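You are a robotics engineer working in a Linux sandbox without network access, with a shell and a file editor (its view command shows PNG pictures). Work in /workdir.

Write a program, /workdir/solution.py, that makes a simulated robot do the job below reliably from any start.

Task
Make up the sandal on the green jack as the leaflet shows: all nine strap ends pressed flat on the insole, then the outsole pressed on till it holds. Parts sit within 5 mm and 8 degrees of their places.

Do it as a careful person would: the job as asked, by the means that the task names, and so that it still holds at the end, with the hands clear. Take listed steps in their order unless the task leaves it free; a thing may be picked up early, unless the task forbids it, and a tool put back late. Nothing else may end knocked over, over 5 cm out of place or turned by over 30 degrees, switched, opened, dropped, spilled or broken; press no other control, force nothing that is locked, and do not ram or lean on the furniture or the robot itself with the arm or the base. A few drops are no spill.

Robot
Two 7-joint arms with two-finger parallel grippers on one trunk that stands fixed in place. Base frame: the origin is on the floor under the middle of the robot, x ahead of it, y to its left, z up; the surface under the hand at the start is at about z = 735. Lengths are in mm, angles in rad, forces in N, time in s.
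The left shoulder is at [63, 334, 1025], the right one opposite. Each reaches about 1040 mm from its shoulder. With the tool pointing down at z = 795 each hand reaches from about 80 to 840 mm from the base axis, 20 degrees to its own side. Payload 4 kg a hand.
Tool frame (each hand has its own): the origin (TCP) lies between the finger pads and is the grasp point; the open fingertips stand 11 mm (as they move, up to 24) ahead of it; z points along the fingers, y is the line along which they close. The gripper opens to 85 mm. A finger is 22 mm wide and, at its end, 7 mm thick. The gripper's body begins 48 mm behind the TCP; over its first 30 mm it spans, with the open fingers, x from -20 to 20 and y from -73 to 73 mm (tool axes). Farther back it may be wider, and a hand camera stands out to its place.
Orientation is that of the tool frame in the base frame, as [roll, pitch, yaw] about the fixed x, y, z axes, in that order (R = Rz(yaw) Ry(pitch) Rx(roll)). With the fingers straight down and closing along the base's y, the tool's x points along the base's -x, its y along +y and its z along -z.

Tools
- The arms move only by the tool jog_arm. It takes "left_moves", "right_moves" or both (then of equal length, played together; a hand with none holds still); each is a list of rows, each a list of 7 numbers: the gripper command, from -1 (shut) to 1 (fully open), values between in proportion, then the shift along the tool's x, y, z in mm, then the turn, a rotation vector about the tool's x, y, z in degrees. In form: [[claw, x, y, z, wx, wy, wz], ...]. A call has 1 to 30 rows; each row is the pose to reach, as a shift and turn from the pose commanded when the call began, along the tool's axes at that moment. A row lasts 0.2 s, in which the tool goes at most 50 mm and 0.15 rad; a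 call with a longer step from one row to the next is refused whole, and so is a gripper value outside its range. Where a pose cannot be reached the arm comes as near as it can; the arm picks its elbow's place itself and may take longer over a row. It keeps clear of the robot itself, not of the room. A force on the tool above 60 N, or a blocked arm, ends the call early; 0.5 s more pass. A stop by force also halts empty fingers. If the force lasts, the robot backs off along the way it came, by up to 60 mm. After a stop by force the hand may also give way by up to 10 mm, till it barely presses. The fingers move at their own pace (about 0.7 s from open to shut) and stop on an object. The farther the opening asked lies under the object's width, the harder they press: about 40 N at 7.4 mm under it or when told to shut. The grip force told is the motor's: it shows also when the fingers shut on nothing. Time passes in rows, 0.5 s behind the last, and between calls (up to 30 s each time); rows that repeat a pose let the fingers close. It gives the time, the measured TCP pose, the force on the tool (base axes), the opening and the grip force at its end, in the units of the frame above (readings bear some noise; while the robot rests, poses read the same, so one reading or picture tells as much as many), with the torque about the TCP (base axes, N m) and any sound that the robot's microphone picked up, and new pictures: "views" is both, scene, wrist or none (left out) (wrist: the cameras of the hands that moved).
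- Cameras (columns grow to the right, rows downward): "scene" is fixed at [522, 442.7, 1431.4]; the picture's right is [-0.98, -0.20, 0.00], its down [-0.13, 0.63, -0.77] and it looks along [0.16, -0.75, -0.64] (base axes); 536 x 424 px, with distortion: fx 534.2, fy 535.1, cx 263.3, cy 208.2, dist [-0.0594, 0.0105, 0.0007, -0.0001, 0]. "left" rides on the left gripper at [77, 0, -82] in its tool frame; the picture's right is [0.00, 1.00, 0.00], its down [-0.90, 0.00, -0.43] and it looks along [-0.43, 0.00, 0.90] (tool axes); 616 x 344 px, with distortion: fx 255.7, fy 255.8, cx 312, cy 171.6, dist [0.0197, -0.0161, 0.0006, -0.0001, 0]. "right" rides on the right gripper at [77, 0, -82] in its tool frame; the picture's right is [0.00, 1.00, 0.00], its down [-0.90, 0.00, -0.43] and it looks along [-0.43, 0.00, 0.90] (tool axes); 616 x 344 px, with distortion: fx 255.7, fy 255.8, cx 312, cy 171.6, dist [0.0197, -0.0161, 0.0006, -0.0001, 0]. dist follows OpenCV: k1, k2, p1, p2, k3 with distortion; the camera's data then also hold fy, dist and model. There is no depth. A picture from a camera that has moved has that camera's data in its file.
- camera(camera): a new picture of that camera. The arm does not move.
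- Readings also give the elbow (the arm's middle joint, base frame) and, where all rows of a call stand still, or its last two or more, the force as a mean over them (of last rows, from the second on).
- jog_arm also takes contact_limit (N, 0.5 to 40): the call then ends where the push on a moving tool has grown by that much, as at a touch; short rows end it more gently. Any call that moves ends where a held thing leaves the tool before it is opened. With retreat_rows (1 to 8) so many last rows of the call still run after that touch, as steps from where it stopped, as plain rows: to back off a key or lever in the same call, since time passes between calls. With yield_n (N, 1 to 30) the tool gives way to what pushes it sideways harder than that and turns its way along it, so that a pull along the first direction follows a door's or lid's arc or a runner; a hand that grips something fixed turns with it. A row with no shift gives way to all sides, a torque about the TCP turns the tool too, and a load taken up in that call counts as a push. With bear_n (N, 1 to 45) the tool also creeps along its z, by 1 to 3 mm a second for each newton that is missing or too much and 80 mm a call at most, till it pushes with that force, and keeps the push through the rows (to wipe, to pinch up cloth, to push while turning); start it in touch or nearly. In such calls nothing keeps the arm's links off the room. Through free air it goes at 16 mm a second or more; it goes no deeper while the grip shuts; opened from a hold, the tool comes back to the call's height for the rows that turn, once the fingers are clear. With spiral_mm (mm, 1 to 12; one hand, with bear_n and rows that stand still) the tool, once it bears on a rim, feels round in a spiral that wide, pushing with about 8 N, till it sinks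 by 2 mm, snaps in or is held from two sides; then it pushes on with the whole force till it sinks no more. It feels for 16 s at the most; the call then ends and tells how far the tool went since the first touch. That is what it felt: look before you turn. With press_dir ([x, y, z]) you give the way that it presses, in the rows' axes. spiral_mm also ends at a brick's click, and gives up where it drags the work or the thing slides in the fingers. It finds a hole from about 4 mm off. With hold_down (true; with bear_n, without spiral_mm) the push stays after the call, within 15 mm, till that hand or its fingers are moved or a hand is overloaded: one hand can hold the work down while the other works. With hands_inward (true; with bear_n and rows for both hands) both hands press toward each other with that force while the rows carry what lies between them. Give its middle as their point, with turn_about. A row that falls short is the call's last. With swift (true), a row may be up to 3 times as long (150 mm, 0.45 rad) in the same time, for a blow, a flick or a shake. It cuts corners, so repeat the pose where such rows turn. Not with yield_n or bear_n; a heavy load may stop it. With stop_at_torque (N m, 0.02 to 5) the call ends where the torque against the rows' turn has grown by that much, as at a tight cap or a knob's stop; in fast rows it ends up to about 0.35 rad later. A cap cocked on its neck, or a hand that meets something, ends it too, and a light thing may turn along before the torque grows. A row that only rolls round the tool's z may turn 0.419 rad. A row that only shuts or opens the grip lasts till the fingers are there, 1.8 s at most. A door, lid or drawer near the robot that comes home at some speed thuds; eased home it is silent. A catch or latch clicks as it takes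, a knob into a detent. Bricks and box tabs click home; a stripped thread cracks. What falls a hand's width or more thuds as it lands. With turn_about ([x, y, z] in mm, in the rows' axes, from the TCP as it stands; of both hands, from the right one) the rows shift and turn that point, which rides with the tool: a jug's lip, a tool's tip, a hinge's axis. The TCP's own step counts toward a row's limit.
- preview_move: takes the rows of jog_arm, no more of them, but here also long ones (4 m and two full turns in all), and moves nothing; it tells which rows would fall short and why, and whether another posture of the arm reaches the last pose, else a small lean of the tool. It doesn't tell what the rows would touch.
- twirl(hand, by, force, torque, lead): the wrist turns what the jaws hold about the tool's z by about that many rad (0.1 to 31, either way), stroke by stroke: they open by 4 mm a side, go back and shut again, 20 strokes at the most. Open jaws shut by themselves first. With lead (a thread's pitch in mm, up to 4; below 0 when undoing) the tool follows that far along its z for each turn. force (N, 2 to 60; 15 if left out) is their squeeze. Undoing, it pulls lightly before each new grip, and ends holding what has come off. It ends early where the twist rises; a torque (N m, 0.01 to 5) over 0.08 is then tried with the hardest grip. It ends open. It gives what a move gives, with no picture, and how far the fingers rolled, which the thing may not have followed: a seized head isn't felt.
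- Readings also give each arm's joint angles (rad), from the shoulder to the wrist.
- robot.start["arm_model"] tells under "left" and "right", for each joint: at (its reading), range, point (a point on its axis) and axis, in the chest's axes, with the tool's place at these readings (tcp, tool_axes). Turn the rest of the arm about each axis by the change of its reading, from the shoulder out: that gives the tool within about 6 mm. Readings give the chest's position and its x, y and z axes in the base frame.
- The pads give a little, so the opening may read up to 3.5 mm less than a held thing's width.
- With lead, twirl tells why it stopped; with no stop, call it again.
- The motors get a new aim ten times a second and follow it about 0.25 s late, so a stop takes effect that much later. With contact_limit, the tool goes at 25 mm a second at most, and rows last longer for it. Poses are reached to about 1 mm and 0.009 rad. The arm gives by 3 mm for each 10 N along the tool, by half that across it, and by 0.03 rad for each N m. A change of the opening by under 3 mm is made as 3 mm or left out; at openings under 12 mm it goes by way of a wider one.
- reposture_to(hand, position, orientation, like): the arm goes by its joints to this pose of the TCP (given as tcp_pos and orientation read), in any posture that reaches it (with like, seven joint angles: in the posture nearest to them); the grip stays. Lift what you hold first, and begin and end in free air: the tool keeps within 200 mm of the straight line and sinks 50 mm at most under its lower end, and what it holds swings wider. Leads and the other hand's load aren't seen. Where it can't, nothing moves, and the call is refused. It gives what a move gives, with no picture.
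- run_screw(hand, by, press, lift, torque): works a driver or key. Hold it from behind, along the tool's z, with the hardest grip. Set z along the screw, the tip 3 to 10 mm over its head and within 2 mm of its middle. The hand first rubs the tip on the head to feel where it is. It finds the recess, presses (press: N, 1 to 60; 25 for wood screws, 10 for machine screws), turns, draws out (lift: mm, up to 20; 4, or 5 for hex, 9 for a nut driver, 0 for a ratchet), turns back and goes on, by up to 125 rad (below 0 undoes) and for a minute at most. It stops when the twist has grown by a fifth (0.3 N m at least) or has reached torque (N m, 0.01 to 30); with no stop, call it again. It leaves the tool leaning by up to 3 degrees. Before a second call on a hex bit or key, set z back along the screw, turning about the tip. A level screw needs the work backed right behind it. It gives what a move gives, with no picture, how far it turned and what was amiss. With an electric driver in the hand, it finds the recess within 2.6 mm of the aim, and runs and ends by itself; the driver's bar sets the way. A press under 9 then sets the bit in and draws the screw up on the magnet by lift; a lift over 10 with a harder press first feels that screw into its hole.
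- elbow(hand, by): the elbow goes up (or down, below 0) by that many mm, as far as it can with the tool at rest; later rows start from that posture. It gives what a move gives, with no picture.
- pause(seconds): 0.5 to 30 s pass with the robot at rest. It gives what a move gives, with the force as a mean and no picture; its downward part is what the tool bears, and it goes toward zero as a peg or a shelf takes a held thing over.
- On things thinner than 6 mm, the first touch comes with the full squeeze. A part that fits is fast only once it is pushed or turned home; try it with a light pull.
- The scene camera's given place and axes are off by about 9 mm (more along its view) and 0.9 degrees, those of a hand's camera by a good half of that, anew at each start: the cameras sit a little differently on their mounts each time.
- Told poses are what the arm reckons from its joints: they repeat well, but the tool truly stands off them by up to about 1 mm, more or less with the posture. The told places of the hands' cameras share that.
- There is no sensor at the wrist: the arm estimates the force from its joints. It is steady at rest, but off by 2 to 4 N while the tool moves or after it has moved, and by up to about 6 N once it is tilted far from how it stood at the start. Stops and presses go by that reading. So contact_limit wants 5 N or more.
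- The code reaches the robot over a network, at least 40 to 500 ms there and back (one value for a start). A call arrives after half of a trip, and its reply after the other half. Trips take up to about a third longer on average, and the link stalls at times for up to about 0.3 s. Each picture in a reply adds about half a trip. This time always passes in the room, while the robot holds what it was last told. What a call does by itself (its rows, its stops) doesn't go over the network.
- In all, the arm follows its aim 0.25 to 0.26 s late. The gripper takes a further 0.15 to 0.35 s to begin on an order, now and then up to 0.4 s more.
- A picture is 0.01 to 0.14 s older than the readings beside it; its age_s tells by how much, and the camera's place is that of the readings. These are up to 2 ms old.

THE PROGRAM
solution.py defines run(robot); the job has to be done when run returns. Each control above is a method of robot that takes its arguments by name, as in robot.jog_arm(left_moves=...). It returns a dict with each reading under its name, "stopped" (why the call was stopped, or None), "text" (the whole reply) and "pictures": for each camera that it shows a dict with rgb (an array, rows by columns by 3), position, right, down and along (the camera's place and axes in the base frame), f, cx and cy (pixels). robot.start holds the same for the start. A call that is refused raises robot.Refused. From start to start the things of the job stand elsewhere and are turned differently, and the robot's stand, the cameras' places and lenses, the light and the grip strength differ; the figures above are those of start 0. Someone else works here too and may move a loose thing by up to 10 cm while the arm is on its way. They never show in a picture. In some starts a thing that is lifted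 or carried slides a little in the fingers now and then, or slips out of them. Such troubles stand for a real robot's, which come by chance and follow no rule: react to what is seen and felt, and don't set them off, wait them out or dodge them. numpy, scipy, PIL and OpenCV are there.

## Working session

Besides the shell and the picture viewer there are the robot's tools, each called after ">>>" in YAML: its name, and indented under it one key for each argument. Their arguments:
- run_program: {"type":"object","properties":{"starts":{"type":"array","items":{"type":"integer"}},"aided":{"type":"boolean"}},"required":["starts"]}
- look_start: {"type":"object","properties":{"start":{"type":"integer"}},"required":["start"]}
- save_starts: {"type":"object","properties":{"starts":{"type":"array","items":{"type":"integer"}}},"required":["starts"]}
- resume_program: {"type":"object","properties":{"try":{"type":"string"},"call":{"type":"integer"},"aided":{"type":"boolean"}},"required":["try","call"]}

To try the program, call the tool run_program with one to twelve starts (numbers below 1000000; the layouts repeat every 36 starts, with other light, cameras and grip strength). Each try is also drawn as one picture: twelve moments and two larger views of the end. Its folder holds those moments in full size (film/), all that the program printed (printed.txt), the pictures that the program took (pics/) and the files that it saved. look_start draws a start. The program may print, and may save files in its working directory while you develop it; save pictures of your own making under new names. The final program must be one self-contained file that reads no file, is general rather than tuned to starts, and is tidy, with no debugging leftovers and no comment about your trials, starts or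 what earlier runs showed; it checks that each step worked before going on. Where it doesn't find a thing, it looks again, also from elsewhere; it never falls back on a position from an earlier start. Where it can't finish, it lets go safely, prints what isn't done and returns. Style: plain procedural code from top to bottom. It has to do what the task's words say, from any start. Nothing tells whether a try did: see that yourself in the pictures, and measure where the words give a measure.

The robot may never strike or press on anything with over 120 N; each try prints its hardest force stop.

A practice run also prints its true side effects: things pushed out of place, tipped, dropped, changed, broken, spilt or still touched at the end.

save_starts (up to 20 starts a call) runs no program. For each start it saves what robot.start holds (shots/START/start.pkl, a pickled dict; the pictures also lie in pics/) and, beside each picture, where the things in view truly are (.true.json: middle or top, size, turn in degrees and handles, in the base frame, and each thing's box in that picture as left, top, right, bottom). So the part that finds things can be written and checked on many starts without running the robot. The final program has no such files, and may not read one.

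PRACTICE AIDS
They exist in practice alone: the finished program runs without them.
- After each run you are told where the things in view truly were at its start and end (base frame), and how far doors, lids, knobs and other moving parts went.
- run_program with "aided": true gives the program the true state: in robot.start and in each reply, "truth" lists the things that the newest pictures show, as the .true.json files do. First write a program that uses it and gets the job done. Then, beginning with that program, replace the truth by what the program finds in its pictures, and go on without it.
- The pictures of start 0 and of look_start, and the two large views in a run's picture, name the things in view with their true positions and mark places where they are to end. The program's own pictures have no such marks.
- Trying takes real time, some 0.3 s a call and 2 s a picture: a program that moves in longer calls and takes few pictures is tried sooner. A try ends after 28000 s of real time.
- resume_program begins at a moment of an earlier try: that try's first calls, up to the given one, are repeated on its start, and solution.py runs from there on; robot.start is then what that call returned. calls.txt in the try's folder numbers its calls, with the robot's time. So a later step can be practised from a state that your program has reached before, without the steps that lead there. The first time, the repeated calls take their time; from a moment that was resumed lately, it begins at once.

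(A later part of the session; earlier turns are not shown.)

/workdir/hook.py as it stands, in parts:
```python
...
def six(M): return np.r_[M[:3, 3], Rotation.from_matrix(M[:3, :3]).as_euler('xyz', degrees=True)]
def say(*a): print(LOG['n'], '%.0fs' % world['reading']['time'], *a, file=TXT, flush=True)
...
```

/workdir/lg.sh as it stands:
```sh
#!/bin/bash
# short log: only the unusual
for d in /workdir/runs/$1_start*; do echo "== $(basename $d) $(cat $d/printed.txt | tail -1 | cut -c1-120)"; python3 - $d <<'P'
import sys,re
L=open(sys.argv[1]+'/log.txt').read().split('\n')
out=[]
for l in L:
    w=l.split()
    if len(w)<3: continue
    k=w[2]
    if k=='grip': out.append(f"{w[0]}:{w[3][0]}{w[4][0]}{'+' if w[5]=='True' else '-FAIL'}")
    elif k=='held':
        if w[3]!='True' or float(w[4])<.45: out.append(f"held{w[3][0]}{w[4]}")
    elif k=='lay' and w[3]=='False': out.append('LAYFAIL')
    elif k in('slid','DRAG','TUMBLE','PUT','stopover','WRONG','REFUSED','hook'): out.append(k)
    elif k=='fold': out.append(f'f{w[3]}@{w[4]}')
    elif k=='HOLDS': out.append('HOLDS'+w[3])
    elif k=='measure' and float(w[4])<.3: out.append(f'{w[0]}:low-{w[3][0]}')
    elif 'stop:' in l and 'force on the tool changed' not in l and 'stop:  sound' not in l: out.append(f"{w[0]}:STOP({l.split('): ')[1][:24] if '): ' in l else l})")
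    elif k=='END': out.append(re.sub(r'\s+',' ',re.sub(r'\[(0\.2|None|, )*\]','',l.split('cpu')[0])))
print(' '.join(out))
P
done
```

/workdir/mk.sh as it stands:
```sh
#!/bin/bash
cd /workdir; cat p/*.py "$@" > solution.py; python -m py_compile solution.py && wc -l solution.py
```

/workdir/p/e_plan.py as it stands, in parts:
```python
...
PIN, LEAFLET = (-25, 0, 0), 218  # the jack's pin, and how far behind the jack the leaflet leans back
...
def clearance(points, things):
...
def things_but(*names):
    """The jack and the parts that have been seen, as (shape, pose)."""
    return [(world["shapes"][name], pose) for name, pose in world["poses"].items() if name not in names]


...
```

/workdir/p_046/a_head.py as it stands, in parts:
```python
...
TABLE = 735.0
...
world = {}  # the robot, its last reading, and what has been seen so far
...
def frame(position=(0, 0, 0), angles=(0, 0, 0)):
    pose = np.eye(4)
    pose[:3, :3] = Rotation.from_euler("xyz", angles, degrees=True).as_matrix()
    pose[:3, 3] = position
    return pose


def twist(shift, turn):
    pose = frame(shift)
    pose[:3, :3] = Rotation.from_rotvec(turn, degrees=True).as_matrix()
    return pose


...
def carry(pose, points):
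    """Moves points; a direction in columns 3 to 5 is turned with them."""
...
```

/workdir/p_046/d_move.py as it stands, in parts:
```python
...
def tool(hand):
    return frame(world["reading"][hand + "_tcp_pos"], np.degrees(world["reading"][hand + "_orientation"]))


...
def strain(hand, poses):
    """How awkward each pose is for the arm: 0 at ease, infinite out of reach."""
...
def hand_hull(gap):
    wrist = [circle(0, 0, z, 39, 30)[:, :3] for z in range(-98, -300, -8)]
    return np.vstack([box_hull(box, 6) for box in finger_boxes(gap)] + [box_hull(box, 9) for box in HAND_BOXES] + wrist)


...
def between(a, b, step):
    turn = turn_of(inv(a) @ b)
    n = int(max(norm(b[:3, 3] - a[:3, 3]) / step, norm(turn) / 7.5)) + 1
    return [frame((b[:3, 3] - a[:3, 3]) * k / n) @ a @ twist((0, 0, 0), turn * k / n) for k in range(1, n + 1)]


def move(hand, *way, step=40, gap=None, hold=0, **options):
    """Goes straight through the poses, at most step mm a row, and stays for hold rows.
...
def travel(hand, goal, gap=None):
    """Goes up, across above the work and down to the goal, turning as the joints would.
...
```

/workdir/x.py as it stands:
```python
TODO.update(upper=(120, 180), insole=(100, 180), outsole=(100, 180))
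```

>>> run_program:
  starts: [3036,3037,3038,3039,3040,3041,3042,3043,3044,3045,3046,3047]
  aided: true

```text
start 3036: the program ran to its end; ended at 560 s after 312 calls; force stops 0; side effects: none; picture: runs/051_start3036/film.png
truly, at the start (base frame, mm): moulded upper middle [460.0, 81.0, 770.0], turned 75.0 degrees; drilled last middle [598.0, -244.0, 786.0], turned -15.0 degrees; cemented insole middle [768.0, -270.0, 749.0], turned -64.0 degrees; filled outsole middle [742.0, -22.0, 742.0], turned -68.0 degrees; ninth strap end middle [434.0, 95.0, 822.0], turned to 125.0 degrees (shut 0.0, open 125.0); eighth strap end middle [495.0, 74.0, 816.0], turned to 125.0 degrees (shut 0.0, open 125.0); first strap end middle [436.0, 124.0, 799.0], turned to 125.0 degrees (shut 0.0, open 125.0); seventh strap end middle [507.0, 106.0, 788.0], turned to 125.0 degrees (shut 0.0, open 125.0); second strap end middle [441.0, 141.0, 785.0], turned to 125.0 degrees (shut 0.0, open 125.0); sixth strap end middle [508.0, 126.0, 774.0], turned to 125.0 degrees (shut 0.0, open 125.0); third strap end middle [450.0, 159.0, 770.0], turned to 125.0 degrees (shut 0.0, open 125.0); fifth strap end middle [499.0, 147.0, 762.0], turned to 125.0 degrees (shut 0.0, open 125.0); fourth strap end middle [477.0, 166.0, 756.0], turned to 125.0 degrees (shut 0.0, open 125.0); toe rest middle [466.0, 0.0, 753.0], turned -19.0 degrees; left footbed middle [603.0, -418.0, 750.0], turned 3.0 degrees; rib rest middle [602.0, -418.0, 741.0], turned 3.0 degrees
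truly, at the end (base frame, mm): moulded upper middle [623.0, -119.0, 819.0], turned 3.0 degrees; drilled last middle [622.0, -117.0, 816.0], turned 3.0 degrees; cemented insole middle [623.0, -118.0, 850.0], turned 3.0 degrees; filled outsole middle [623.0, -118.0, 860.0], turned 3.0 degrees; left tread sole middle [608.0, -518.0, 742.0], turned 3.0 degrees; polishing cloth middle [555.0, 319.0, 755.0], its own corners [[527.0, 436.0, 738.0], [552.0, 336.0, 736.0], [651.0, 217.0, 736.0], [507.0, 357.0, 748.0]], 20% lying open; left footbed middle [603.0, -418.0, 750.0], turned 3.0 degrees; rib rest middle [602.0, -418.0, 741.0], turned 3.0 degrees
truly, parts that move: ninth strap end turns from 0 (shut) to 125 (open) degrees: 125 at the start, -0.1 to 125 on the way, 0.2 at the end; eighth strap end turns from 0 (shut) to 125 (open) degrees: 125 at the start, -0.3 to 125 on the way, 0.2 at the end; first strap end turns from 0 (shut) to 125 (open) degrees: 125 at the start, -0.4 to 125 on the way, 0.2 at the end; seventh strap end turns from 0 (shut) to 125 (open) degrees: 125 at the start, -0.2 to 125 on the way, 0.2 at the end; second strap end turns from 0 (shut) to 125 (open) degrees: 125 at the start, -0.1 to 125 on the way, 0.2 at the end; sixth strap end turns from 0 (shut) to 125 (open) degrees: 125 at the start, -0.7 to 125 on the way, 0.2 at the end; third strap end turns from 0 (shut) to 125 (open) degrees: 125 at the start, -0.3 to 125 on the way, 0.2 at the end; fifth strap end turns from 0 (shut) to 125 (open) degrees: 125 at the start, -0.6 to 125 on the way, 0.2 at the end
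The sandal is made up.

start 3037: the program ran to its end; ended at 626 s after 308 calls; force stops 0; side effects: none; picture: runs/051_start3037/film.png
truly, at the start (base frame, mm): moulded upper middle [543.0, -110.0, 781.0], turned -51.0 degrees; drilled last middle [495.0, -293.0, 786.0], turned -1.0 degrees; cemented insole middle [686.0, -417.0, 749.0], turned -63.0 degrees; filled outsole middle [765.0, -127.0, 742.0], turned -70.0 degrees; ninth strap end middle [553.0, -69.0, 823.0], turned to 125.0 degrees (shut 0.0, open 125.0); first strap end middle [580.0, -94.0, 822.0], turned to 125.0 degrees (shut 0.0, open 125.0); eighth strap end middle [503.0, -109.0, 823.0], turned to 125.0 degrees (shut 0.0, open 125.0); left footbed middle [558.0, -540.0, 750.0], turned -9.0 degrees; second strap end middle [594.0, -112.0, 822.0], turned to 125.0 degrees (shut 0.0, open 125.0); rib rest middle [558.0, -540.0, 741.0], turned -9.0 degrees; peg block middle [472.0, -293.0, 753.0], turned -1.0 degrees; third strap end middle [606.0, -135.0, 822.0], turned to 125.0 degrees (shut 0.0, open 125.0); seventh strap end middle [527.0, -146.0, 822.0], turned to 125.0 degrees (shut 0.0, open 125.0); sixth strap end middle [546.0, -162.0, 822.0], turned to 125.0 degrees (shut 0.0, open 125.0); fifth strap end middle [569.0, -170.0, 822.0], turned to 125.0 degrees (shut 0.0, open 125.0); fourth strap end middle [599.0, -164.0, 822.0], turned to 125.0 degrees (shut 0.0, open 125.0)
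truly, at the end (base frame, mm): moulded upper middle [643.0, -252.0, 820.0], turned -9.0 degrees; drilled last middle [642.0, -249.0, 816.0], turned -9.0 degrees; cemented insole middle [641.0, -249.0, 850.0], turned -9.0 degrees; filled outsole middle [641.0, -249.0, 860.0], turned -9.0 degrees; left footbed middle [558.0, -540.0, 750.0], turned -9.0 degrees; rib rest middle [558.0, -540.0, 741.0], turned -9.0 degrees; left tread sole middle [542.0, -639.0, 742.0], turned -9.0 degrees; peg block middle [472.0, -293.0, 753.0], turned -1.0 degrees; ninth strap end middle [620.0, -228.0, 854.0], turned to 0.2 degrees (shut 0.0, open 125.0); left toe strap middle [687.0, -556.0, 759.0], turned -9.0 degrees
truly, parts that move: ninth strap end turns from 0 (shut) to 125 (open) degrees: 125 at the start, -0.2 to 125 on the way, 0.2 at the end; first strap end turns from 0 (shut) to 125 (open) degrees: 125 at the start, -0.8 to 125 on the way, 0.2 at the end; eighth strap end turns from 0 (shut) to 125 (open) degrees: 125 at the start, -0.6 to 125 on the way, 0.2 at the end; second strap end turns from 0 (shut) to 125 (open) degrees: 125 at the start, -0.4 to 125 on the way, 0.2 at the end; third strap end turns from 0 (shut) to 125 (open) degrees: 125 at the start, -0.6 to 125 on the way, 0.2 at the end; seventh strap end turns from 0 (shut) to 125 (open) degrees: 125 at the start, -0.4 to 125 on the way, 0.1 at the end; sixth strap end turns from 0 (shut) to 125 (open) degrees: 125 at the start, -0.7 to 125 on the way, 0.1 at the end; fifth strap end turns from 0 (shut) to 125 (open) degrees: 125 at the start, -0.6 to 125 on the way, 0.1 at the end
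The sandal is made up.

start 3038: the program ran to its end; ended at 565 s after 329 calls; force stops 0; side effects: none; picture: runs/051_start3038/film.png
truly, at the start (base frame, mm): moulded upper middle [602.0, 31.0, 769.0], turned -58.0 degrees; drilled last middle [609.0, -250.0, 786.0], turned 25.0 degrees; cemented insole middle [778.0, -308.0, 749.0], turned -86.0 degrees; filled outsole middle [770.0, -2.0, 742.0], turned -92.0 degrees; left footbed middle [624.0, -454.0, 750.0], turned 3.0 degrees; eighth strap end middle [562.0, 38.0, 811.0], turned to 125.0 degrees (shut 0.0, open 125.0); rib rest middle [624.0, -453.0, 741.0], turned 3.0 degrees; seventh strap end middle [581.0, -2.0, 810.0], turned to 125.0 degrees (shut 0.0, open 125.0); ninth strap end middle [617.0, 71.0, 811.0], turned to 125.0 degrees (shut 0.0, open 125.0); peg block middle [589.0, -260.0, 753.0], turned 25.0 degrees; sixth strap end middle [598.0, -20.0, 810.0], turned to 125.0 degrees (shut 0.0, open 125.0); left tread sole middle [630.0, -553.0, 742.0], turned 3.0 degrees; first strap end middle [640.0, 43.0, 810.0], turned to 125.0 degrees (shut 0.0, open 125.0); fifth strap end middle [620.0, -31.0, 810.0], turned to 125.0 degrees (shut 0.0, open 125.0); second strap end middle [652.0, 23.0, 810.0], turned to 125.0 degrees (shut 0.0, open 125.0); left toe strap middle [753.0, -441.0, 759.0], turned 3.0 degrees
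truly, at the end (base frame, mm): moulded upper middle [643.0, -154.0, 819.0], turned 4.0 degrees; drilled last middle [641.0, -151.0, 816.0], turned 4.0 degrees; filled outsole middle [641.0, -152.0, 860.0], turned 4.0 degrees; left footbed middle [624.0, -454.0, 750.0], turned 3.0 degrees; rib rest middle [624.0, -453.0, 741.0], turned 3.0 degrees; left tread sole middle [630.0, -553.0, 742.0], turned 3.0 degrees; polishing cloth middle [569.0, 283.0, 755.0], its own corners [[540.0, 400.0, 738.0], [567.0, 301.0, 736.0], [667.0, 182.0, 736.0], [521.0, 320.0, 748.0]], 20% lying open
truly, parts that move: eighth strap end turns from 0 (shut) to 125 (open) degrees: 125 at the start, -0.9 to 125 on the way, 0.2 at the end; seventh strap end turns from 0 (shut) to 125 (open) degrees: 125 at the start, -0.4 to 125 on the way, 0.2 at the end; ninth strap end turns from 0 (shut) to 125 (open) degrees: 125 at the start, -0.5 to 125 on the way, 0.2 at the end; sixth strap end turns from 0 (shut) to 125 (open) degrees: 125 at the start, -0.6 to 125 on the way, 0.2 at the end; first strap end turns from 0 (shut) to 125 (open) degrees: 125 at the start, -0.6 to 125 on the way, 0.2 at the end; fifth strap end turns from 0 (shut) to 125 (open) degrees: 125 at the start, -0.5 to 125 on the way, 0.2 at the end; second strap end turns from 0 (shut) to 125 (open) degrees: 125 at the start, -0.6 to 125 on the way, 0.2 at the end; fourth strap end turns from 0 (shut) to 125 (open) degrees: 125 at the start, -0.7 to 125 on the way, 0.2 at the end
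The sandal is made up.

start 3039: the program ran to its end; ended at 630 s after 341 calls; force stops 0; side effects: none; picture: runs/051_start3039/film.png
truly, at the start (base frame, mm): moulded upper middle [608.0, -49.0, 771.0], turned -19.0 degrees; drilled last middle [642.0, -295.0, 786.0], turned 21.0 degrees; cemented insole middle [778.0, -236.0, 749.0], turned -88.0 degrees; filled outsole middle [754.0, 0.0, 742.0], turned -89.0 degrees; ninth strap end middle [611.0, -31.0, 827.0], turned to 125.0 degrees (shut 0.0, open 125.0); first strap end middle [644.0, -37.0, 813.0], turned to 125.0 degrees (shut 0.0, open 125.0); eighth strap end middle [583.0, -86.0, 808.0], turned to 125.0 degrees (shut 0.0, open 125.0); second strap end middle [664.0, -43.0, 803.0], turned to 125.0 degrees (shut 0.0, open 125.0); toe rest middle [600.0, 8.0, 753.0], turned 3.0 degrees; third strap end middle [684.0, -54.0, 792.0], turned to 125.0 degrees (shut 0.0, open 125.0); peg block middle [621.0, -303.0, 753.0], turned 21.0 degrees; polishing cloth middle [560.0, 295.0, 755.0], its own corners [[533.0, 412.0, 738.0], [557.0, 312.0, 736.0], [655.0, 192.0, 736.0], [512.0, 333.0, 748.0]], 20% lying open; seventh strap end middle [619.0, -101.0, 788.0], turned to 124.9 degrees (shut 0.0, open 125.0); sixth strap end middle [642.0, -105.0, 780.0], turned to 125.0 degrees (shut 0.0, open 125.0); fourth strap end middle [690.0, -81.0, 777.0], turned to 125.0 degrees (shut 0.0, open 125.0); fifth strap end middle [666.0, -99.0, 776.0], turned to 121.9 degrees (shut 0.0, open 125.0)
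truly, at the end (base frame, mm): moulded upper middle [626.0, -144.0, 819.0], turned 3.0 degrees; drilled last middle [624.0, -141.0, 816.0], turned 2.0 degrees; filled outsole middle [626.0, -143.0, 860.0], turned 3.0 degrees; left footbed middle [603.0, -443.0, 750.0], turned 3.0 degrees; rib rest middle [602.0, -442.0, 741.0], turned 3.0 degrees; left tread sole middle [607.0, -542.0, 742.0], turned 3.0 degrees; polishing cloth middle [560.0, 295.0, 755.0], its own corners [[533.0, 412.0, 738.0], [557.0, 312.0, 736.0], [655.0, 192.0, 736.0], [512.0, 333.0, 748.0]], 20% lying open; wax stick middle [685.0, 502.0, 764.0], turned -87.0 degrees; cream jar middle [682.0, 572.0, 755.0], turned 93.0 degrees; peg block middle [620.0, -304.0, 753.0], turned 21.0 degrees
truly, parts that move: ninth strap end turns from 0 (shut) to 125 (open) degrees: 125 at the start, -0.8 to 125.5 on the way, 0.2 at the end; first strap end turns from 0 (shut) to 125 (open) degrees: 125 at the start, -0.5 to 125 on the way, 0.2 at the end; eighth strap end turns from 0 (shut) to 125 (open) degrees: 125 at the start, -0.2 to 125 on the way, 0.2 at the end; second strap end turns from 0 (shut) to 125 (open) degrees: 125 at the start, -0.5 to 125 on the way, 0.2 at the end; third strap end turns from 0 (shut) to 125 (open) degrees: 125 at the start, -0.4 to 136.3 on the way, 0.2 at the end; seventh strap end turns from 0 (shut) to 125 (open) degrees: 124.9 at the start, -0.7 to 124.9 on the way, 0.2 at the end; sixth strap end turns from 0 (shut) to 125 (open) degrees: 125 at the start, -0.8 to 127.2 on the way, 0.2 at the end; fourth strap end turns from 0 (shut) to 125 (open) degrees: 125 at the start, -0.5 to 142 on the way, 0.2 at the end
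The sandal is made up.

start 3040: the program ran to its end; ended at 682 s after 345 calls; force stops 0; side effects: none; picture: runs/051_start3040/film.png
truly, at the start (base frame, mm): moulded upper middle [490.0, 148.0, 763.0], turned -129.0 degrees; drilled last middle [529.0, -234.0, 786.0], turned 31.0 degrees; cemented insole middle [770.0, -109.0, 749.0], turned -71.0 degrees; filled outsole middle [774.0, 69.0, 742.0], turned -80.0 degrees; ninth strap end middle [483.0, 178.0, 814.0], turned to 125.0 degrees (shut 0.0, open 125.0); first strap end middle [462.0, 148.0, 812.0], turned to 125.0 degrees (shut 0.0, open 125.0); second strap end middle [448.0, 130.0, 809.0], turned to 125.0 degrees (shut 0.0, open 125.0); third strap end middle [431.0, 113.0, 801.0], turned to 125.0 degrees (shut 0.0, open 125.0); fourth strap end middle [414.0, 107.0, 776.0], turned to 125.0 degrees (shut 0.0, open 125.0); eighth strap end middle [468.0, 202.0, 756.0], turned to 125.0 degrees (shut 0.0, open 125.0); seventh strap end middle [441.0, 169.0, 745.0], turned to 125.0 degrees (shut 0.0, open 125.0); fifth strap end middle [417.0, 128.0, 754.0], turned to 125.0 degrees (shut 0.0, open 125.0); sixth strap end middle [427.0, 149.0, 745.0], turned to 125.0 degrees (shut 0.0, open 125.0); toe rest middle [611.0, 119.0, 753.0], turned 14.0 degrees; peg block middle [510.0, -246.0, 753.0], turned 31.0 degrees; polishing cloth middle [514.0, 366.0, 755.0], its own corners [[476.0, 480.0, 738.0], [510.0, 383.0, 736.0], [618.0, 272.0, 736.0], [462.0, 399.0, 748.0]], 20% lying open
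truly, at the end (base frame, mm): moulded upper middle [619.0, -64.0, 819.0], turned 8.0 degrees; drilled last middle [618.0, -62.0, 816.0], turned 8.0 degrees; filled outsole middle [618.0, -61.0, 860.0], turned 8.0 degrees; polishing cloth middle [514.0, 366.0, 755.0], its own corners [[476.0, 480.0, 738.0], [510.0, 383.0, 736.0], [618.0, 272.0, 736.0], [462.0, 399.0, 748.0]], 20% lying open; wax stick middle [620.0, 583.0, 764.0], turned -82.0 degrees; cream jar middle [611.0, 653.0, 755.0], turned 98.0 degrees; left tread sole middle [637.0, -464.0, 742.0], turned 8.0 degrees; peg block middle [510.0, -246.0, 753.0], turned 31.0 degrees; left footbed middle [623.0, -365.0, 750.0], turned 8.0 degrees; rib rest middle [623.0, -365.0, 741.0], turned 8.0 degrees; shoe brush middle [597.0, 752.0, 752.0], turned -82.0 degrees
truly, parts that move: ninth strap end turns from 0 (shut) to 125 (open) degrees: 125 at the start, -0.4 to 125 on the way, 0.2 at the end; first strap end turns from 0 (shut) to 125 (open) degrees: 125 at the start, -0.9 to 125 on the way, 0.2 at the end; second strap end turns from 0 (shut) to 125 (open) degrees: 125 at the start, -0.4 to 125 on the way, 0.2 at the end; third strap end turns from 0 (shut) to 125 (open) degrees: 125 at the start, -0.4 to 125 on the way, 0.2 at the end; fourth strap end turns from 0 (shut) to 125 (open) degrees: 125 at the start, -0.4 to 125 on the way, 0.2 at the end; eighth strap end turns from 0 (shut) to 125 (open) degrees: 125 at the start, -0.4 to 125 on the way, 0.2 at the end; seventh strap end turns from 0 (shut) to 125 (open) degrees: 125 at the start, -0.2 to 125 on the way, 0.2 at the end; fifth strap end turns from 0 (shut) to 125 (open) degrees: 125 at the start, -0.5 to 125 on the way, 0.2 at the end
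The sandal is made up.

start 3041: the program ran to its end; ended at 707 s after 368 calls; force stops 0; side effects: none; picture: runs/051_start3041/film.png
truly, at the start (base frame, mm): moulded upper middle [472.0, 57.0, 763.0], turned -119.0 degrees; drilled last middle [678.0, -268.0, 786.0], turned 10.0 degrees; cemented insole middle [799.0, -161.0, 749.0], turned -76.0 degrees; filled outsole middle [756.0, 37.0, 742.0], turned -67.0 degrees; ninth strap end middle [460.0, 85.0, 814.0], turned to 125.0 degrees (shut 0.0, open 125.0); first strap end middle [445.0, 52.0, 812.0], turned to 125.0 degrees (shut 0.0, open 125.0); second strap end middle [434.0, 32.0, 809.0], turned to 125.0 degrees (shut 0.0, open 125.0); third strap end middle [421.0, 12.0, 801.0], turned to 125.0 degrees (shut 0.0, open 125.0); fourth strap end middle [404.0, 4.0, 776.0], turned to 125.0 degrees (shut 0.0, open 125.0); eighth strap end middle [442.0, 106.0, 756.0], turned to 125.0 degrees (shut 0.0, open 125.0); fifth strap end middle [404.0, 24.0, 754.0], turned to 125.0 degrees (shut 0.0, open 125.0); seventh strap end middle [421.0, 69.0, 745.0], turned to 125.0 degrees (shut 0.0, open 125.0); sixth strap end middle [410.0, 47.0, 745.0], turned to 125.0 degrees (shut 0.0, open 125.0); peg block middle [655.0, -272.0, 753.0], turned 10.0 degrees; toe rest middle [593.0, 54.0, 753.0], turned 43.0 degrees; left footbed middle [652.0, -402.0, 750.0], turned 9.0 degrees
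truly, at the end (base frame, mm): moulded upper middle [643.0, -103.0, 819.0], turned 9.0 degrees; drilled last middle [642.0, -100.0, 816.0], turned 8.0 degrees; cemented insole middle [642.0, -103.0, 850.0], turned 8.0 degrees; filled outsole middle [642.0, -103.0, 860.0], turned 8.0 degrees; polishing cloth middle [532.0, 327.0, 755.0], its own corners [[493.0, 441.0, 738.0], [528.0, 344.0, 736.0], [638.0, 235.0, 736.0], [480.0, 360.0, 748.0]], 20% lying open; left footbed middle [652.0, -402.0, 750.0], turned 9.0 degrees; rib rest middle [651.0, -402.0, 741.0], turned 9.0 degrees; left tread sole middle [667.0, -501.0, 742.0], turned 9.0 degrees
truly, parts that move: ninth strap end turns from 0 (shut) to 125 (open) degrees: 125 at the start, -0.4 to 125 on the way, 0.2 at the end; first strap end turns from 0 (shut) to 125 (open) degrees: 125 at the start, -0.5 to 125 on the way, 0.2 at the end; second strap end turns from 0 (shut) to 125 (open) degrees: 125 at the start, -0.3 to 125 on the way, 0.2 at the end; third strap end turns from 0 (shut) to 125 (open) degrees: 125 at the start, -0.4 to 125 on the way, 0.2 at the end; fourth strap end turns from 0 (shut) to 125 (open) degrees: 125 at the start, -0.3 to 125 on the way, 0.2 at the end; eighth strap end turns from 0 (shut) to 125 (open) degrees: 125 at the start, -0.2 to 125 on the way, 0.2 at the end; fifth strap end turns from 0 (shut) to 125 (open) degrees: 125 at the start, -0.5 to 125 on the way, 0.2 at the end; seventh strap end turns from 0 (shut) to 125 (open) degrees: 125 at the start, -0 to 125 on the way, 0.2 at the end
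The sandal is made up.

start 3042: the program ran to its end; ended at 711 s after 347 calls; force stops 0; side effects: none; picture: runs/051_start3042/film.png
truly, at the start (base frame, mm): moulded upper middle [546.0, 17.0, 781.0], turned 129.0 degrees; drilled last middle [595.0, -274.0, 786.0], turned 23.0 degrees; cemented insole middle [737.0, -319.0, 749.0], turned -107.0 degrees; filled outsole middle [738.0, -38.0, 742.0], turned -81.0 degrees; fourth strap end middle [490.0, 71.0, 822.0], turned to 125.0 degrees (shut 0.0, open 125.0); third strap end middle [483.0, 41.0, 822.0], turned to 125.0 degrees (shut 0.0, open 125.0); second strap end middle [496.0, 19.0, 822.0], turned to 125.0 degrees (shut 0.0, open 125.0); fifth strap end middle [520.0, 76.0, 822.0], turned to 125.0 degrees (shut 0.0, open 125.0); first strap end middle [510.0, 1.0, 822.0], turned to 125.0 degrees (shut 0.0, open 125.0); sixth strap end middle [543.0, 69.0, 822.0], turned to 125.0 degrees (shut 0.0, open 125.0); seventh strap end middle [562.0, 53.0, 822.0], turned to 125.0 degrees (shut 0.0, open 125.0); ninth strap end middle [537.0, -24.0, 823.0], turned to 125.0 degrees (shut 0.0, open 125.0); eighth strap end middle [587.0, 16.0, 823.0], turned to 125.0 degrees (shut 0.0, open 125.0); left footbed middle [567.0, -463.0, 750.0], turned -1.0 degrees; peg block middle [574.0, -284.0, 753.0], turned 23.0 degrees; toe rest middle [585.0, 6.0, 753.0], turned -36.0 degrees
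truly, at the end (base frame, mm): moulded upper middle [605.0, -165.0, 819.0], turned 0.0 degrees; drilled last middle [605.0, -163.0, 816.0], turned -1.0 degrees; cemented insole middle [605.0, -164.0, 850.0], turned 0.0 degrees; filled outsole middle [605.0, -164.0, 860.0], turned -1.0 degrees; left footbed middle [567.0, -463.0, 750.0], turned -1.0 degrees; rib rest middle [567.0, -463.0, 741.0], turned -1.0 degrees; left tread sole middle [566.0, -563.0, 742.0], turned -1.0 degrees; polishing cloth middle [564.0, 276.0, 755.0], its own corners [[543.0, 394.0, 738.0], [562.0, 293.0, 736.0], [654.0, 168.0, 736.0], [518.0, 316.0, 748.0]], 20% lying open; peg block middle [574.0, -284.0, 753.0], turned 23.0 degrees
truly, parts that move: fourth strap end turns from 0 (shut) to 125 (open) degrees: 125 at the start, 0 to 125 on the way, 0.2 at the end; third strap end turns from 0 (shut) to 125 (open) degrees: 125 at the start, -0.3 to 125 on the way, 0.2 at the end; second strap end turns from 0 (shut) to 125 (open) degrees: 125 at the start, 0 to 125 on the way, 0.2 at the end; fifth strap end turns from 0 (shut) to 125 (open) degrees: 125 at the start, -0.3 to 125 on the way, 0.2 at the end; first strap end turns from 0 (shut) to 125 (open) degrees: 125 at the start, -0.3 to 127.1 on the way, 0.2 at the end; sixth strap end turns from 0 (shut) to 125 (open) degrees: 125 at the start, 0 to 125 on the way, 0.2 at the end; seventh strap end turns from 0 (shut) to 125 (open) degrees: 125 at the start, -0 to 125 on the way, 0.2 at the end; ninth strap end turns from 0 (shut) to 125 (open) degrees: 125 at the start, -0 to 125 on the way, 0.2 at the end
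The sandal is made up.

start 3043: the program ran to its end; ended at 639 s after 308 calls; force stops 0; side effects: none; picture: runs/051_start3043/film.png
truly, at the start (base frame, mm): moulded upper middle [497.0, -14.0, 770.0], turned -134.0 degrees; drilled last middle [647.0, -272.0, 786.0], turned 37.0 degrees; cemented insole middle [773.0, -183.0, 749.0], turned -87.0 degrees; filled outsole middle [709.0, 69.0, 742.0], turned -89.0 degrees; eighth strap end middle [471.0, 10.0, 816.0], turned to 125.0 degrees (shut 0.0, open 125.0); ninth strap end middle [513.0, -38.0, 822.0], turned to 125.0 degrees (shut 0.0, open 125.0); first strap end middle [497.0, -62.0, 799.0], turned to 125.0 degrees (shut 0.0, open 125.0); seventh strap end middle [444.0, -12.0, 788.0], turned to 125.0 degrees (shut 0.0, open 125.0); second strap end middle [484.0, -75.0, 785.0], turned to 125.0 degrees (shut 0.0, open 125.0); third strap end middle [467.0, -86.0, 770.0], turned to 125.0 degrees (shut 0.0, open 125.0); fourth strap end middle [441.0, -79.0, 756.0], turned to 125.0 degrees (shut 0.0, open 125.0); sixth strap end middle [434.0, -29.0, 774.0], turned to 125.0 degrees (shut 0.0, open 125.0); fifth strap end middle [431.0, -51.0, 762.0], turned to 125.0 degrees (shut 0.0, open 125.0); toe rest middle [562.0, 90.0, 753.0], turned 18.0 degrees; polishing cloth middle [524.0, 342.0, 755.0], its own corners [[494.0, 459.0, 738.0], [521.0, 360.0, 736.0], [623.0, 242.0, 736.0], [475.0, 379.0, 748.0]], 20% lying open; peg block middle [629.0, -287.0, 753.0], turned 37.0 degrees
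truly, at the end (base frame, mm): moulded upper middle [602.0, -94.0, 819.0], turned 4.0 degrees; drilled last middle [600.0, -92.0, 816.0], turned 4.0 degrees; filled outsole middle [599.0, -93.0, 860.0], turned 5.0 degrees; polishing cloth middle [524.0, 342.0, 755.0], its own corners [[494.0, 459.0, 738.0], [521.0, 360.0, 736.0], [623.0, 242.0, 736.0], [475.0, 379.0, 748.0]], 20% lying open; left tread sole middle [595.0, -494.0, 742.0], turned 4.0 degrees; left footbed middle [587.0, -394.0, 750.0], turned 4.0 degrees; rib rest middle [587.0, -394.0, 741.0], turned 4.0 degrees; wax stick middle [644.0, 553.0, 764.0], turned -86.0 degrees; cream jar middle [639.0, 623.0, 755.0], turned 94.0 degrees; small punch middle [309.0, 859.0, 765.0], turned -86.0 degrees; small punch middle [352.0, 862.0, 765.0], turned -86.0 degrees; medium punch middle [396.0, 866.0, 765.0], turned -86.0 degrees
truly, parts that move: eighth strap end turns from 0 (shut) to 125 (open) degrees: 125 at the start, -0 to 125 on the way, 0.2 at the end; ninth strap end turns from 0 (shut) to 125 (open) degrees: 125 at the start, -0 to 125.1 on the way, 0.2 at the end; first strap end turns from 0 (shut) to 125 (open) degrees: 125 at the start, -0.2 to 125 on the way, 0.2 at the end; seventh strap end turns from 0 (shut) to 125 (open) degrees: 125 at the start, -0.1 to 125 on the way, 0.2 at the end; second strap end turns from 0 (shut) to 125 (open) degrees: 125 at the start, -0.4 to 125 on the way, 0.2 at the end; third strap end turns from 0 (shut) to 125 (open) degrees: 125 at the start, -0.2 to 125 on the way, 0.2 at the end; fourth strap end turns from 0 (shut) to 125 (open) degrees: 125 at the start, -0.4 to 125 on the way, 0.2 at the end; sixth strap end turns from 0 (shut) to 125 (open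) degrees: 125 at the start, -0.5 to 125 on the way, 0.2 at the end
The sandal is made up.

start 3044: the program ran to its end; ended at 635 s after 347 calls; force stops 0; side effects: none; picture: runs/051_start3044/film.png
truly, at the start (base frame, mm): moulded upper middle [542.0, -225.0, 769.0], turned -5.0 degrees; drilled last middle [605.0, -413.0, 786.0], turned 0.0 degrees; cemented insole middle [794.0, -368.0, 749.0], turned -100.0 degrees; filled outsole middle [688.0, -447.0, 742.0], turned 78.0 degrees; ninth strap end middle [519.0, -189.0, 811.0], turned to 125.0 degrees (shut 0.0, open 125.0); left footbed middle [564.0, -599.0, 750.0], turned -8.0 degrees; rib rest middle [563.0, -598.0, 741.0], turned -8.0 degrees; first strap end middle [556.0, -188.0, 810.0], turned to 125.0 degrees (shut 0.0, open 125.0); second strap end middle [579.0, -190.0, 810.0], turned to 125.0 degrees (shut 0.0, open 125.0); left tread sole middle [549.0, -698.0, 742.0], turned -8.0 degrees; eighth strap end middle [513.0, -253.0, 811.0], turned to 125.0 degrees (shut 0.0, open 125.0); third strap end middle [603.0, -196.0, 810.0], turned to 125.0 degrees (shut 0.0, open 125.0); peg block middle [583.0, -414.0, 753.0], turned 0.0 degrees; seventh strap end middle [556.0, -261.0, 810.0], turned to 125.0 degrees (shut 0.0, open 125.0)
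truly, at the end (base frame, mm): moulded upper middle [644.0, -308.0, 819.0], turned -8.0 degrees; drilled last middle [642.0, -305.0, 816.0], turned -8.0 degrees; cemented insole middle [642.0, -306.0, 850.0], turned -8.0 degrees; filled outsole middle [642.0, -307.0, 860.0], turned -8.0 degrees; left footbed middle [564.0, -599.0, 750.0], turned -8.0 degrees; rib rest middle [563.0, -598.0, 741.0], turned -8.0 degrees; small punch middle [561.0, 685.0, 765.0], turned -98.0 degrees; peg block middle [582.0, -414.0, 753.0], turned 0.0 degrees; left tread sole middle [549.0, -698.0, 742.0], turned -8.0 degrees; punch rack middle [586.0, 702.0, 746.0], turned -98.0 degrees; first strap end middle [657.0, -283.0, 854.0], turned to 0.2 degrees (shut 0.0, open 125.0); second strap end middle [680.0, -286.0, 854.0], turned to 0.2 degrees (shut 0.0, open 125.0)
truly, parts that move: ninth strap end turns from 0 (shut) to 125 (open) degrees: 125 at the start, -0.5 to 125 on the way, 0.2 at the end; first strap end turns from 0 (shut) to 125 (open) degrees: 125 at the start, -0.8 to 125 on the way, 0.2 at the end; second strap end turns from 0 (shut) to 125 (open) degrees: 125 at the start, -0.3 to 125 on the way, 0.2 at the end; eighth strap end turns from 0 (shut) to 125 (open) degrees: 125 at the start, -0.2 to 125 on the way, 0.2 at the end; third strap end turns from 0 (shut) to 125 (open) degrees: 125 at the start, -0.5 to 125 on the way, 0.2 at the end; seventh strap end turns from 0 (shut) to 125 (open) degrees: 125 at the start, -0.8 to 125 on the way, 0.2 at the end; sixth strap end turns from 0 (shut) to 125 (open) degrees: 125 at the start, -0.7 to 125 on the way, 0.2 at the end; fifth strap end turns from 0 (shut) to 125 (open) degrees: 125 at the start, -0.6 to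 125 on the way, 0.2 at the end
The sandal is made up.

start 3045: the program ran to its end; ended at 568 s after 311 calls; force stops 0; side effects: none; picture: runs/051_start3045/film.png
truly, at the start (base frame, mm): moulded upper middle [689.0, -3.0, 769.0], turned 125.0 degrees; drilled last middle [592.0, -232.0, 786.0], turned 3.0 degrees; cemented insole middle [754.0, -237.0, 749.0], turned -97.0 degrees; filled outsole middle [738.0, 45.0, 742.0], turned -79.0 degrees; fourth strap end middle [636.0, 54.0, 810.0], turned to 125.0 degrees (shut 0.0, open 125.0); fifth strap end middle [666.0, 58.0, 810.0], turned to 125.0 degrees (shut 0.0, open 125.0); toe rest middle [556.0, 52.0, 753.0], turned 11.0 degrees; first strap end middle [652.0, -17.0, 810.0], turned to 125.0 degrees (shut 0.0, open 125.0); sixth strap end middle [689.0, 49.0, 810.0], turned to 125.0 degrees (shut 0.0, open 125.0); seventh strap end middle [707.0, 32.0, 810.0], turned to 125.0 degrees (shut 0.0, open 125.0); polishing cloth middle [510.0, 309.0, 755.0], its own corners [[472.0, 423.0, 738.0], [506.0, 326.0, 736.0], [615.0, 215.0, 736.0], [459.0, 342.0, 748.0]], 20% lying open; ninth strap end middle [676.0, -44.0, 811.0], turned to 125.0 degrees (shut 0.0, open 125.0); peg block middle [569.0, -234.0, 753.0], turned 3.0 degrees; eighth strap end middle [729.0, -6.0, 811.0], turned to 125.0 degrees (shut 0.0, open 125.0); left footbed middle [620.0, -422.0, 750.0], turned 8.0 degrees; rib rest middle [620.0, -422.0, 741.0], turned 8.0 degrees
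truly, at the end (base frame, mm): moulded upper middle [616.0, -121.0, 819.0], turned 8.0 degrees; drilled last middle [614.0, -119.0, 816.0], turned 8.0 degrees; filled outsole middle [614.0, -121.0, 860.0], turned 7.0 degrees; polishing cloth middle [510.0, 309.0, 755.0], its own corners [[472.0, 423.0, 738.0], [506.0, 326.0, 736.0], [615.0, 215.0, 736.0], [459.0, 342.0, 748.0]], 20% lying open; wax stick middle [616.0, 527.0, 764.0], turned -82.0 degrees; cream jar middle [606.0, 596.0, 755.0], turned 98.0 degrees; small punch middle [306.0, 817.0, 765.0], turned -82.0 degrees; small punch middle [262.0, 811.0, 765.0], turned -82.0 degrees; left footbed middle [620.0, -422.0, 750.0], turned 8.0 degrees; rib rest middle [620.0, -422.0, 741.0], turned 8.0 degrees; left tread sole middle [634.0, -521.0, 742.0], turned 8.0 degrees; shoe brush middle [593.0, 695.0, 752.0], turned -82.0 degrees; punch rack middle [281.0, 834.0, 746.0], turned -82.0 degrees
truly, parts that move: fourth strap end turns from 0 (shut) to 125 (open) degrees: 125 at the start, -0.6 to 125 on the way, 0.2 at the end; fifth strap end turns from 0 (shut) to 125 (open) degrees: 125 at the start, -0.6 to 125 on the way, 0.2 at the end; first strap end turns from 0 (shut) to 125 (open) degrees: 125 at the start, -0.7 to 125 on the way, 0.2 at the end; sixth strap end turns from 0 (shut) to 125 (open) degrees: 125 at the start, -0.6 to 125 on the way, 0.2 at the end; seventh strap end turns from 0 (shut) to 125 (open) degrees: 125 at the start, -0.3 to 125 on the way, 0.2 at the end; ninth strap end turns from 0 (shut) to 125 (open) degrees: 125 at the start, -0.1 to 125 on the way, 0.2 at the end; eighth strap end turns from 0 (shut) to 125 (open) degrees: 125 at the start, -0.6 to 125 on the way,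 0.2 at the end; second strap end turns from 0 (shut) to 125 (open) degrees: 125 at the start, -0.5 to 125 on the way, 0.2 at the end
The sandal is made up.

start 3046: the program ran to its end; ended at 958 s after 506 calls; force stops 0; side effects: none; picture: runs/051_start3046/film.png
truly, at the start (base frame, mm): moulded upper middle [600.0, 24.0, 769.0], turned -55.0 degrees; drilled last middle [613.0, -325.0, 786.0], turned -24.0 degrees; cemented insole middle [749.0, -337.0, 749.0], turned -85.0 degrees; filled outsole middle [710.0, 27.0, 742.0], turned 116.0 degrees; eighth strap end middle [560.0, 28.0, 811.0], turned to 125.0 degrees (shut 0.0, open 125.0); ninth strap end middle [613.0, 64.0, 811.0], turned to 125.0 degrees (shut 0.0, open 125.0); seventh strap end middle [581.0, -10.0, 810.0], turned to 125.0 degrees (shut 0.0, open 125.0); sixth strap end middle [599.0, -28.0, 810.0], turned to 125.0 degrees (shut 0.0, open 125.0); first strap end middle [638.0, 37.0, 810.0], turned to 125.0 degrees (shut 0.0, open 125.0); second strap end middle [651.0, 18.0, 810.0], turned to 125.0 degrees (shut 0.0, open 125.0); fifth strap end middle [622.0, -37.0, 810.0], turned to 125.0 degrees (shut 0.0, open 125.0); third strap end middle [661.0, -4.0, 810.0], turned to 125.0 degrees (shut 0.0, open 125.0); fourth strap end middle [652.0, -34.0, 810.0], turned to 125.0 degrees (shut 0.0, open 125.0); polishing cloth middle [554.0, 269.0, 755.0], its own corners [[529.0, 387.0, 738.0], [552.0, 286.0, 736.0], [647.0, 164.0, 736.0], [507.0, 308.0, 748.0]], 20% lying open; toe rest middle [562.0, -61.0, 753.0], turned 12.0 degrees; peg block middle [591.0, -317.0, 753.0], turned -24.0 degrees
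truly, at the end (base frame, mm): moulded upper middle [610.0, -169.0, 819.0], turned 2.0 degrees; drilled last middle [609.0, -167.0, 816.0], turned 2.0 degrees; cemented insole middle [609.0, -167.0, 850.0], turned 1.0 degrees; filled outsole middle [609.0, -167.0, 860.0], turned 1.0 degrees; left footbed middle [581.0, -469.0, 750.0], turned 1.0 degrees; rib rest middle [581.0, -469.0, 741.0], turned 1.0 degrees; left tread sole middle [584.0, -569.0, 742.0], turned 1.0 degrees; punch rack middle [385.0, 816.0, 746.0], turned -89.0 degrees; polishing cloth middle [554.0, 269.0, 755.0], its own corners [[529.0, 387.0, 738.0], [552.0, 286.0, 736.0], [647.0, 164.0, 736.0], [507.0, 308.0, 748.0]], 20% lying open; peg block middle [590.0, -317.0, 753.0], turned -24.0 degrees
truly, parts that move: eighth strap end turns from 0 (shut) to 125 (open) degrees: 125 at the start, -0 to 125 on the way, 0.2 at the end; ninth strap end turns from 0 (shut) to 125 (open) degrees: 125 at the start, -0.3 to 125 on the way, 0.2 at the end; seventh strap end turns from 0 (shut) to 125 (open) degrees: 125 at the start, -0.4 to 125 on the way, 0.2 at the end; sixth strap end turns from 0 (shut) to 125 (open) degrees: 125 at the start, -0.7 to 125 on the way, 0.2 at the end; first strap end turns from 0 (shut) to 125 (open) degrees: 125 at the start, -0.5 to 125 on the way, 0.2 at the end; second strap end turns from 0 (shut) to 125 (open) degrees: 125 at the start, -0.6 to 125 on the way, 0.2 at the end; fifth strap end turns from 0 (shut) to 125 (open) degrees: 125 at the start, -0.5 to 125 on the way, 0.2 at the end; third strap end turns from 0 (shut) to 125 (open) degrees: 125 at the start, -0.4 to 125 on the way, 0.2 at the end
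The sandal is made up.

start 3047: the program ran to its end; ended at 712 s after 340 calls; force stops 0; side effects: none; picture: runs/051_start3047/film.png
truly, at the start (base frame, mm): moulded upper middle [534.0, 24.0, 765.0], turned 144.0 degrees; drilled last middle [666.0, -249.0, 786.0], turned 43.0 degrees; cemented insole middle [816.0, -235.0, 749.0], turned -88.0 degrees; filled outsole middle [749.0, 11.0, 742.0], turned -81.0 degrees; second strap end middle [509.0, 66.0, 808.0], turned to 125.0 degrees (shut 0.0, open 125.0); first strap end middle [527.0, 53.0, 813.0], turned to 125.0 degrees (shut 0.0, open 125.0); third strap end middle [491.0, 81.0, 798.0], turned to 125.0 degrees (shut 0.0, open 125.0); ninth strap end middle [558.0, 34.0, 818.0], turned to 125.0 degrees (shut 0.0, open 125.0); fourth strap end middle [487.0, 98.0, 773.0], turned to 125.0 degrees (shut 0.0, open 125.0); fifth strap end middle [510.0, 96.0, 753.0], turned to 125.0 degrees (shut 0.0, open 125.0); sixth strap end middle [532.0, 87.0, 746.0], turned to 125.0 degrees (shut 0.0, open 125.0); seventh strap end middle [553.0, 74.0, 748.0], turned to 125.0 degrees (shut 0.0, open 125.0); eighth strap end middle [586.0, 49.0, 762.0], turned to 125.0 degrees (shut 0.0, open 125.0); polishing cloth middle [549.0, 279.0, 755.0], its own corners [[509.0, 392.0, 738.0], [545.0, 296.0, 736.0], [656.0, 188.0, 736.0], [497.0, 311.0, 748.0]], 20% lying open; toe rest middle [565.0, -53.0, 753.0], turned 27.0 degrees; peg block middle [650.0, -265.0, 753.0], turned 43.0 degrees
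truly, at the end (base frame, mm): moulded upper middle [665.0, -149.0, 819.0], turned 10.0 degrees; drilled last middle [663.0, -146.0, 816.0], turned 10.0 degrees; cemented insole middle [663.0, -149.0, 850.0], turned 11.0 degrees; filled outsole middle [663.0, -149.0, 860.0], turned 10.0 degrees; polishing cloth middle [549.0, 279.0, 755.0], its own corners [[509.0, 392.0, 738.0], [545.0, 296.0, 736.0], [656.0, 188.0, 736.0], [497.0, 311.0, 748.0]], 20% lying open; left footbed middle [677.0, -449.0, 750.0], turned 9.0 degrees; rib rest middle [677.0, -449.0, 741.0], turned 9.0 degrees
truly, parts that move: second strap end turns from 0 (shut) to 125 (open) degrees: 125 at the start, -0.6 to 125 on the way, 0.2 at the end; first strap end turns from 0 (shut) to 125 (open) degrees: 125 at the start, -0.5 to 125 on the way, 0.2 at the end; third strap end turns from 0 (shut) to 125 (open) degrees: 125 at the start, -0.2 to 125 on the way, 0.2 at the end; ninth strap end turns from 0 (shut) to 125 (open) degrees: 125 at the start, -0.1 to 125.1 on the way, 0.2 at the end; fourth strap end turns from 0 (shut) to 125 (open) degrees: 125 at the start, -0.5 to 125 on the way, 0.2 at the end; fifth strap end turns from 0 (shut) to 125 (open) degrees: 125 at the start, -0.5 to 125 on the way, 0.2 at the end; sixth strap end turns from 0 (shut) to 125 (open) degrees: 125 at the start, -0.8 to 125 on the way, 0.2 at the end; seventh strap end turns from 0 (shut) to 125 (open) degrees: 125 at the start, -0.5 to 125 on the way, 0.2 at the end
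The sandal is made up.
```

```bash
cd /workdir && ./lg.sh 051
```

```text
== 051_start3036 The sandal is made up.
59:ul+ 94:lr+ 131:ir+ 230:ir+ slid 259:ol+ 303:ol+ HOLDSTrue 312 560s END u[ 6.9 -1.9 84.7 0.1] l[ 6. 0.1 81.7 0.1] i[ 7. -1. 115.7 0.1] o[ 7. -1. 125.7 0.1] 
== 051_start3037 The sandal is made up.
58:ur+ 90:lr+ 124:ir+ 226:ir+ slid 254:ol+ 299:ol+ HOLDSTrue 308 626s END u[ 8.7 -2.4 85.3 0.1] l[ 7.2 0.3 81.7 0.3] i[ 6.2 0.2 115.7 0.3] o[ 6.2 0.2 125.7 0.3] [None, None, None, None, None, 0.1, 0.1, 0.2, 0.2] 
== 051_start3038 The sandal is made up.
60:ur+ 96:lr+ 130:ir+ 160:ir+ slid 248:ir+ slid 276:ol+ 320:ol+ HOLDSTrue 329 565s END u[ 7.7 -2.7 84.7 0.4] l[ 5.9 0.4 81.7 0.4] i[ 5.8 -0.6 115.7 0.4] o[ 5.8 -0.6 125.7 0.4] 
== 051_start3039 The sandal is made up.
58:ur+ 93:lr+ 128:ir+ 156:ir+ 258:ir+ slid 288:ol+ 332:ol+ HOLDSTrue 341 630s END u[ 7.4 -2.9 84.7 0.4] l[ 5.5 0.2 81.7 -0.6] i[ 7.4 -1.9 115.7 0.4] o[ 7.4 -1.9 125.7 0.4] 
== 051_start3040 The sandal is made up.
stopover stopover 59:il+ 95:ur+ 128:lr+ 163:ir+ 263:ir+ slid 291:ol+ 336:ol+ HOLDSTrue 345 682s END u[ 6.9 -3.2 84.7 0.2] l[ 6.2 -1.1 81.7 0.2] i[ 6.3 -0.1 115.7 0.2] o[ 6.3 -0.1 125.7 0.2] 
== 051_start3041 The sandal is made up.
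stopover stopover 61:il+ 95:ur+ 130:lr+ 164:ir+ 166:STOP(the held thing left the ) PUT 175:low-i 182:ir+ 284:ir+ slid 314:ol+ 359:ol+ HOLDSTrue 368 707s END u[ 6.8 -2.2 84.7 0.4] l[ 6.3 0.9 81.7 -0.6] i[ 5.8 -2.1 115.7 -0.6] o[ 5.8 -2.1 125.7 -0.6] 
== 051_start3042 The sandal is made up.
61:ul+ 96:lr+ 128:ir+ 156:ir+ slid 247:ir+ slid 264:ir+ slid 297:ol+ 338:ol+ HOLDSTrue 347 711s END u[ 5.8 -1.3 84.7 0.5] l[ 5.8 0.7 81.7 -0.5] i[ 5.8 -0.3 115.7 0.5] o[ 5.8 -0.3 125.7 -0.5] 
== 051_start3043 The sandal is made up.
60:ur+ 95:lr+ 127:ir+ 226:ir+ slid 254:ol+ 299:ol+ HOLDSTrue 308 639s END u[ 7.6 -1.6 84.7 -0. ] l[ 5.7 0.6 81.7 -0. ] i[ 4.7 -0.4 115.7 1. ] o[ 4.7 -0.4 125.7 1. ] 
== 051_start3044 The sandal is made up.
stopover stopover 57:ir+ 93:ur+ 128:lr+ 163:ir+ 266:ir+ slid 297:or+ 338:or+ HOLDSTrue 347 635s END u[ 8.2 -0.8 85.1 -0. ] l[ 5.9 1.5 81.7 0.4] i[ 6.1 0.5 115.7 0.4] o[ 6.2 -0.5 125.7 0.4] 
== 051_start3045 The sandal is made up.
61:ul+ 96:lr+ 131:ir+ 230:ir+ slid 260:ol+ 302:ol+ HOLDSTrue 311 568s END u[ 7.8 -2. 84.7 0.2] l[ 6. 0.3 81.7 0.2] i[ 5.8 -1.7 115.7 -0.8] o[ 5.8 -1.7 125.7 -0.8] 
== 051_start3046 The sandal is made up.
58:ur+ 92:lr+ 127:ir+ 129:STOP(the held thing left the ) PUT 139:low-i stopover 152:ir+ 181:ir+ 283:ir+ slid 310:or+ 354:or+ HOLDSFalse stopover 373:or+ 374:STOP(the held thing left the ) PUT stopover 388:or+ 431:ir+ slid 458:or+ 497:or+ HOLDSTrue 506 958s END u[ 6.7 -0. 84.7 0.7] l[ 5.7 2. 81.7 0.7] i[ 5.7 2. 115.7 -0.3] o[ 5.7 2. 125.7 -0.3] 
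== 051_start3047 The sandal is made up.
stopover stopover 58:ir+ 92:ul+ 127:lr+ 162:ir+ 262:ir+ slid 291:ol+ 318:STOP(the arm was blocked; the) 331:ol+ HOLDSTrue 340 712s END u[ 7.8 -3.1 84.7 0.6] l[ 6.3 0.1 81.7 0.6] i[ 5.8 -2.8 115.7 1.6] o[ 5.8 -2.8 125.7 0.6] 
```

```bash
cd /workdir && cat > drop2.py <<'E'


# ===== practice: drops along the carry =====
_lay = lay
TODO = {}
RNG = None
def tumble(hand, seat):
    name, hold = world['held'][hand]
    here = tool(hand) @ hold
    hull = np.vstack([hand_hull(85), carry(hold, world['shapes'][name]['hull'])])
    u = max(0, RNG.uniform(-0.6, 1.0))
    P0 = between(here, frame((0, 0, here[2, 3] - seat[2, 3])) @ seat, 1); P0 = P0[int(u * (len(P0) - 1))]
    for k in range(3000):
        a = RNG.uniform(0, 6.3)
        P = twist(P0[:3, 3], np.array([np.cos(a), np.sin(a), 0]) * RNG.uniform(0, 75)) @ frame(-P0[:3, 3]) @ P0
        P[2, 3] = RNG.uniform(TABLE + 110, here[2, 3])
        T = P @ inv(hold)
        pts = carry(T, hull)
        if pts[:, 2].min() > TABLE + 60 and clearance(pts, things_but(name)) > 12 and (carry(inv(world["poses"]["jack"]), pts) @ (1, 0, -0.3)).max() < LEAFLET - 10 and T[2, 2] < -0.3 and strain(hand, [T])[0] < 1: break
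    else: say('no tumble'); T = tool(hand)
    say('TUMBLE', name, 'u %.2f' % u, six(T @ hold))
    travel(hand, T)
    g = world['grip'][hand]
    move(hand, gap=85, hold=5)
    travel(hand, P0 @ inv(hold))
    move(hand, gap=(g + 1) * 42.5, hold=5)
def lay(hand, seat):
    global RNG
    if RNG is None: RNG = np.random.default_rng(int(abs(world['mount']['left']).sum() * 1e4 + world['robot'].start['right_tcp_pos'][0] * 10) % 100000 + SEED)
    name = world['held'][hand][0]
    if name in TODO:
        TODO.pop(name); tumble(hand, seat); return False
    return _lay(hand, seat)
E
echo "SEED=0; TODO.update(upper=1, last=1, insole=1, outsole=1)" > x.py; ./mk.sh hook.py drop2.py x.py; cp -r p p_051
```

```text
1677 solution.py
```

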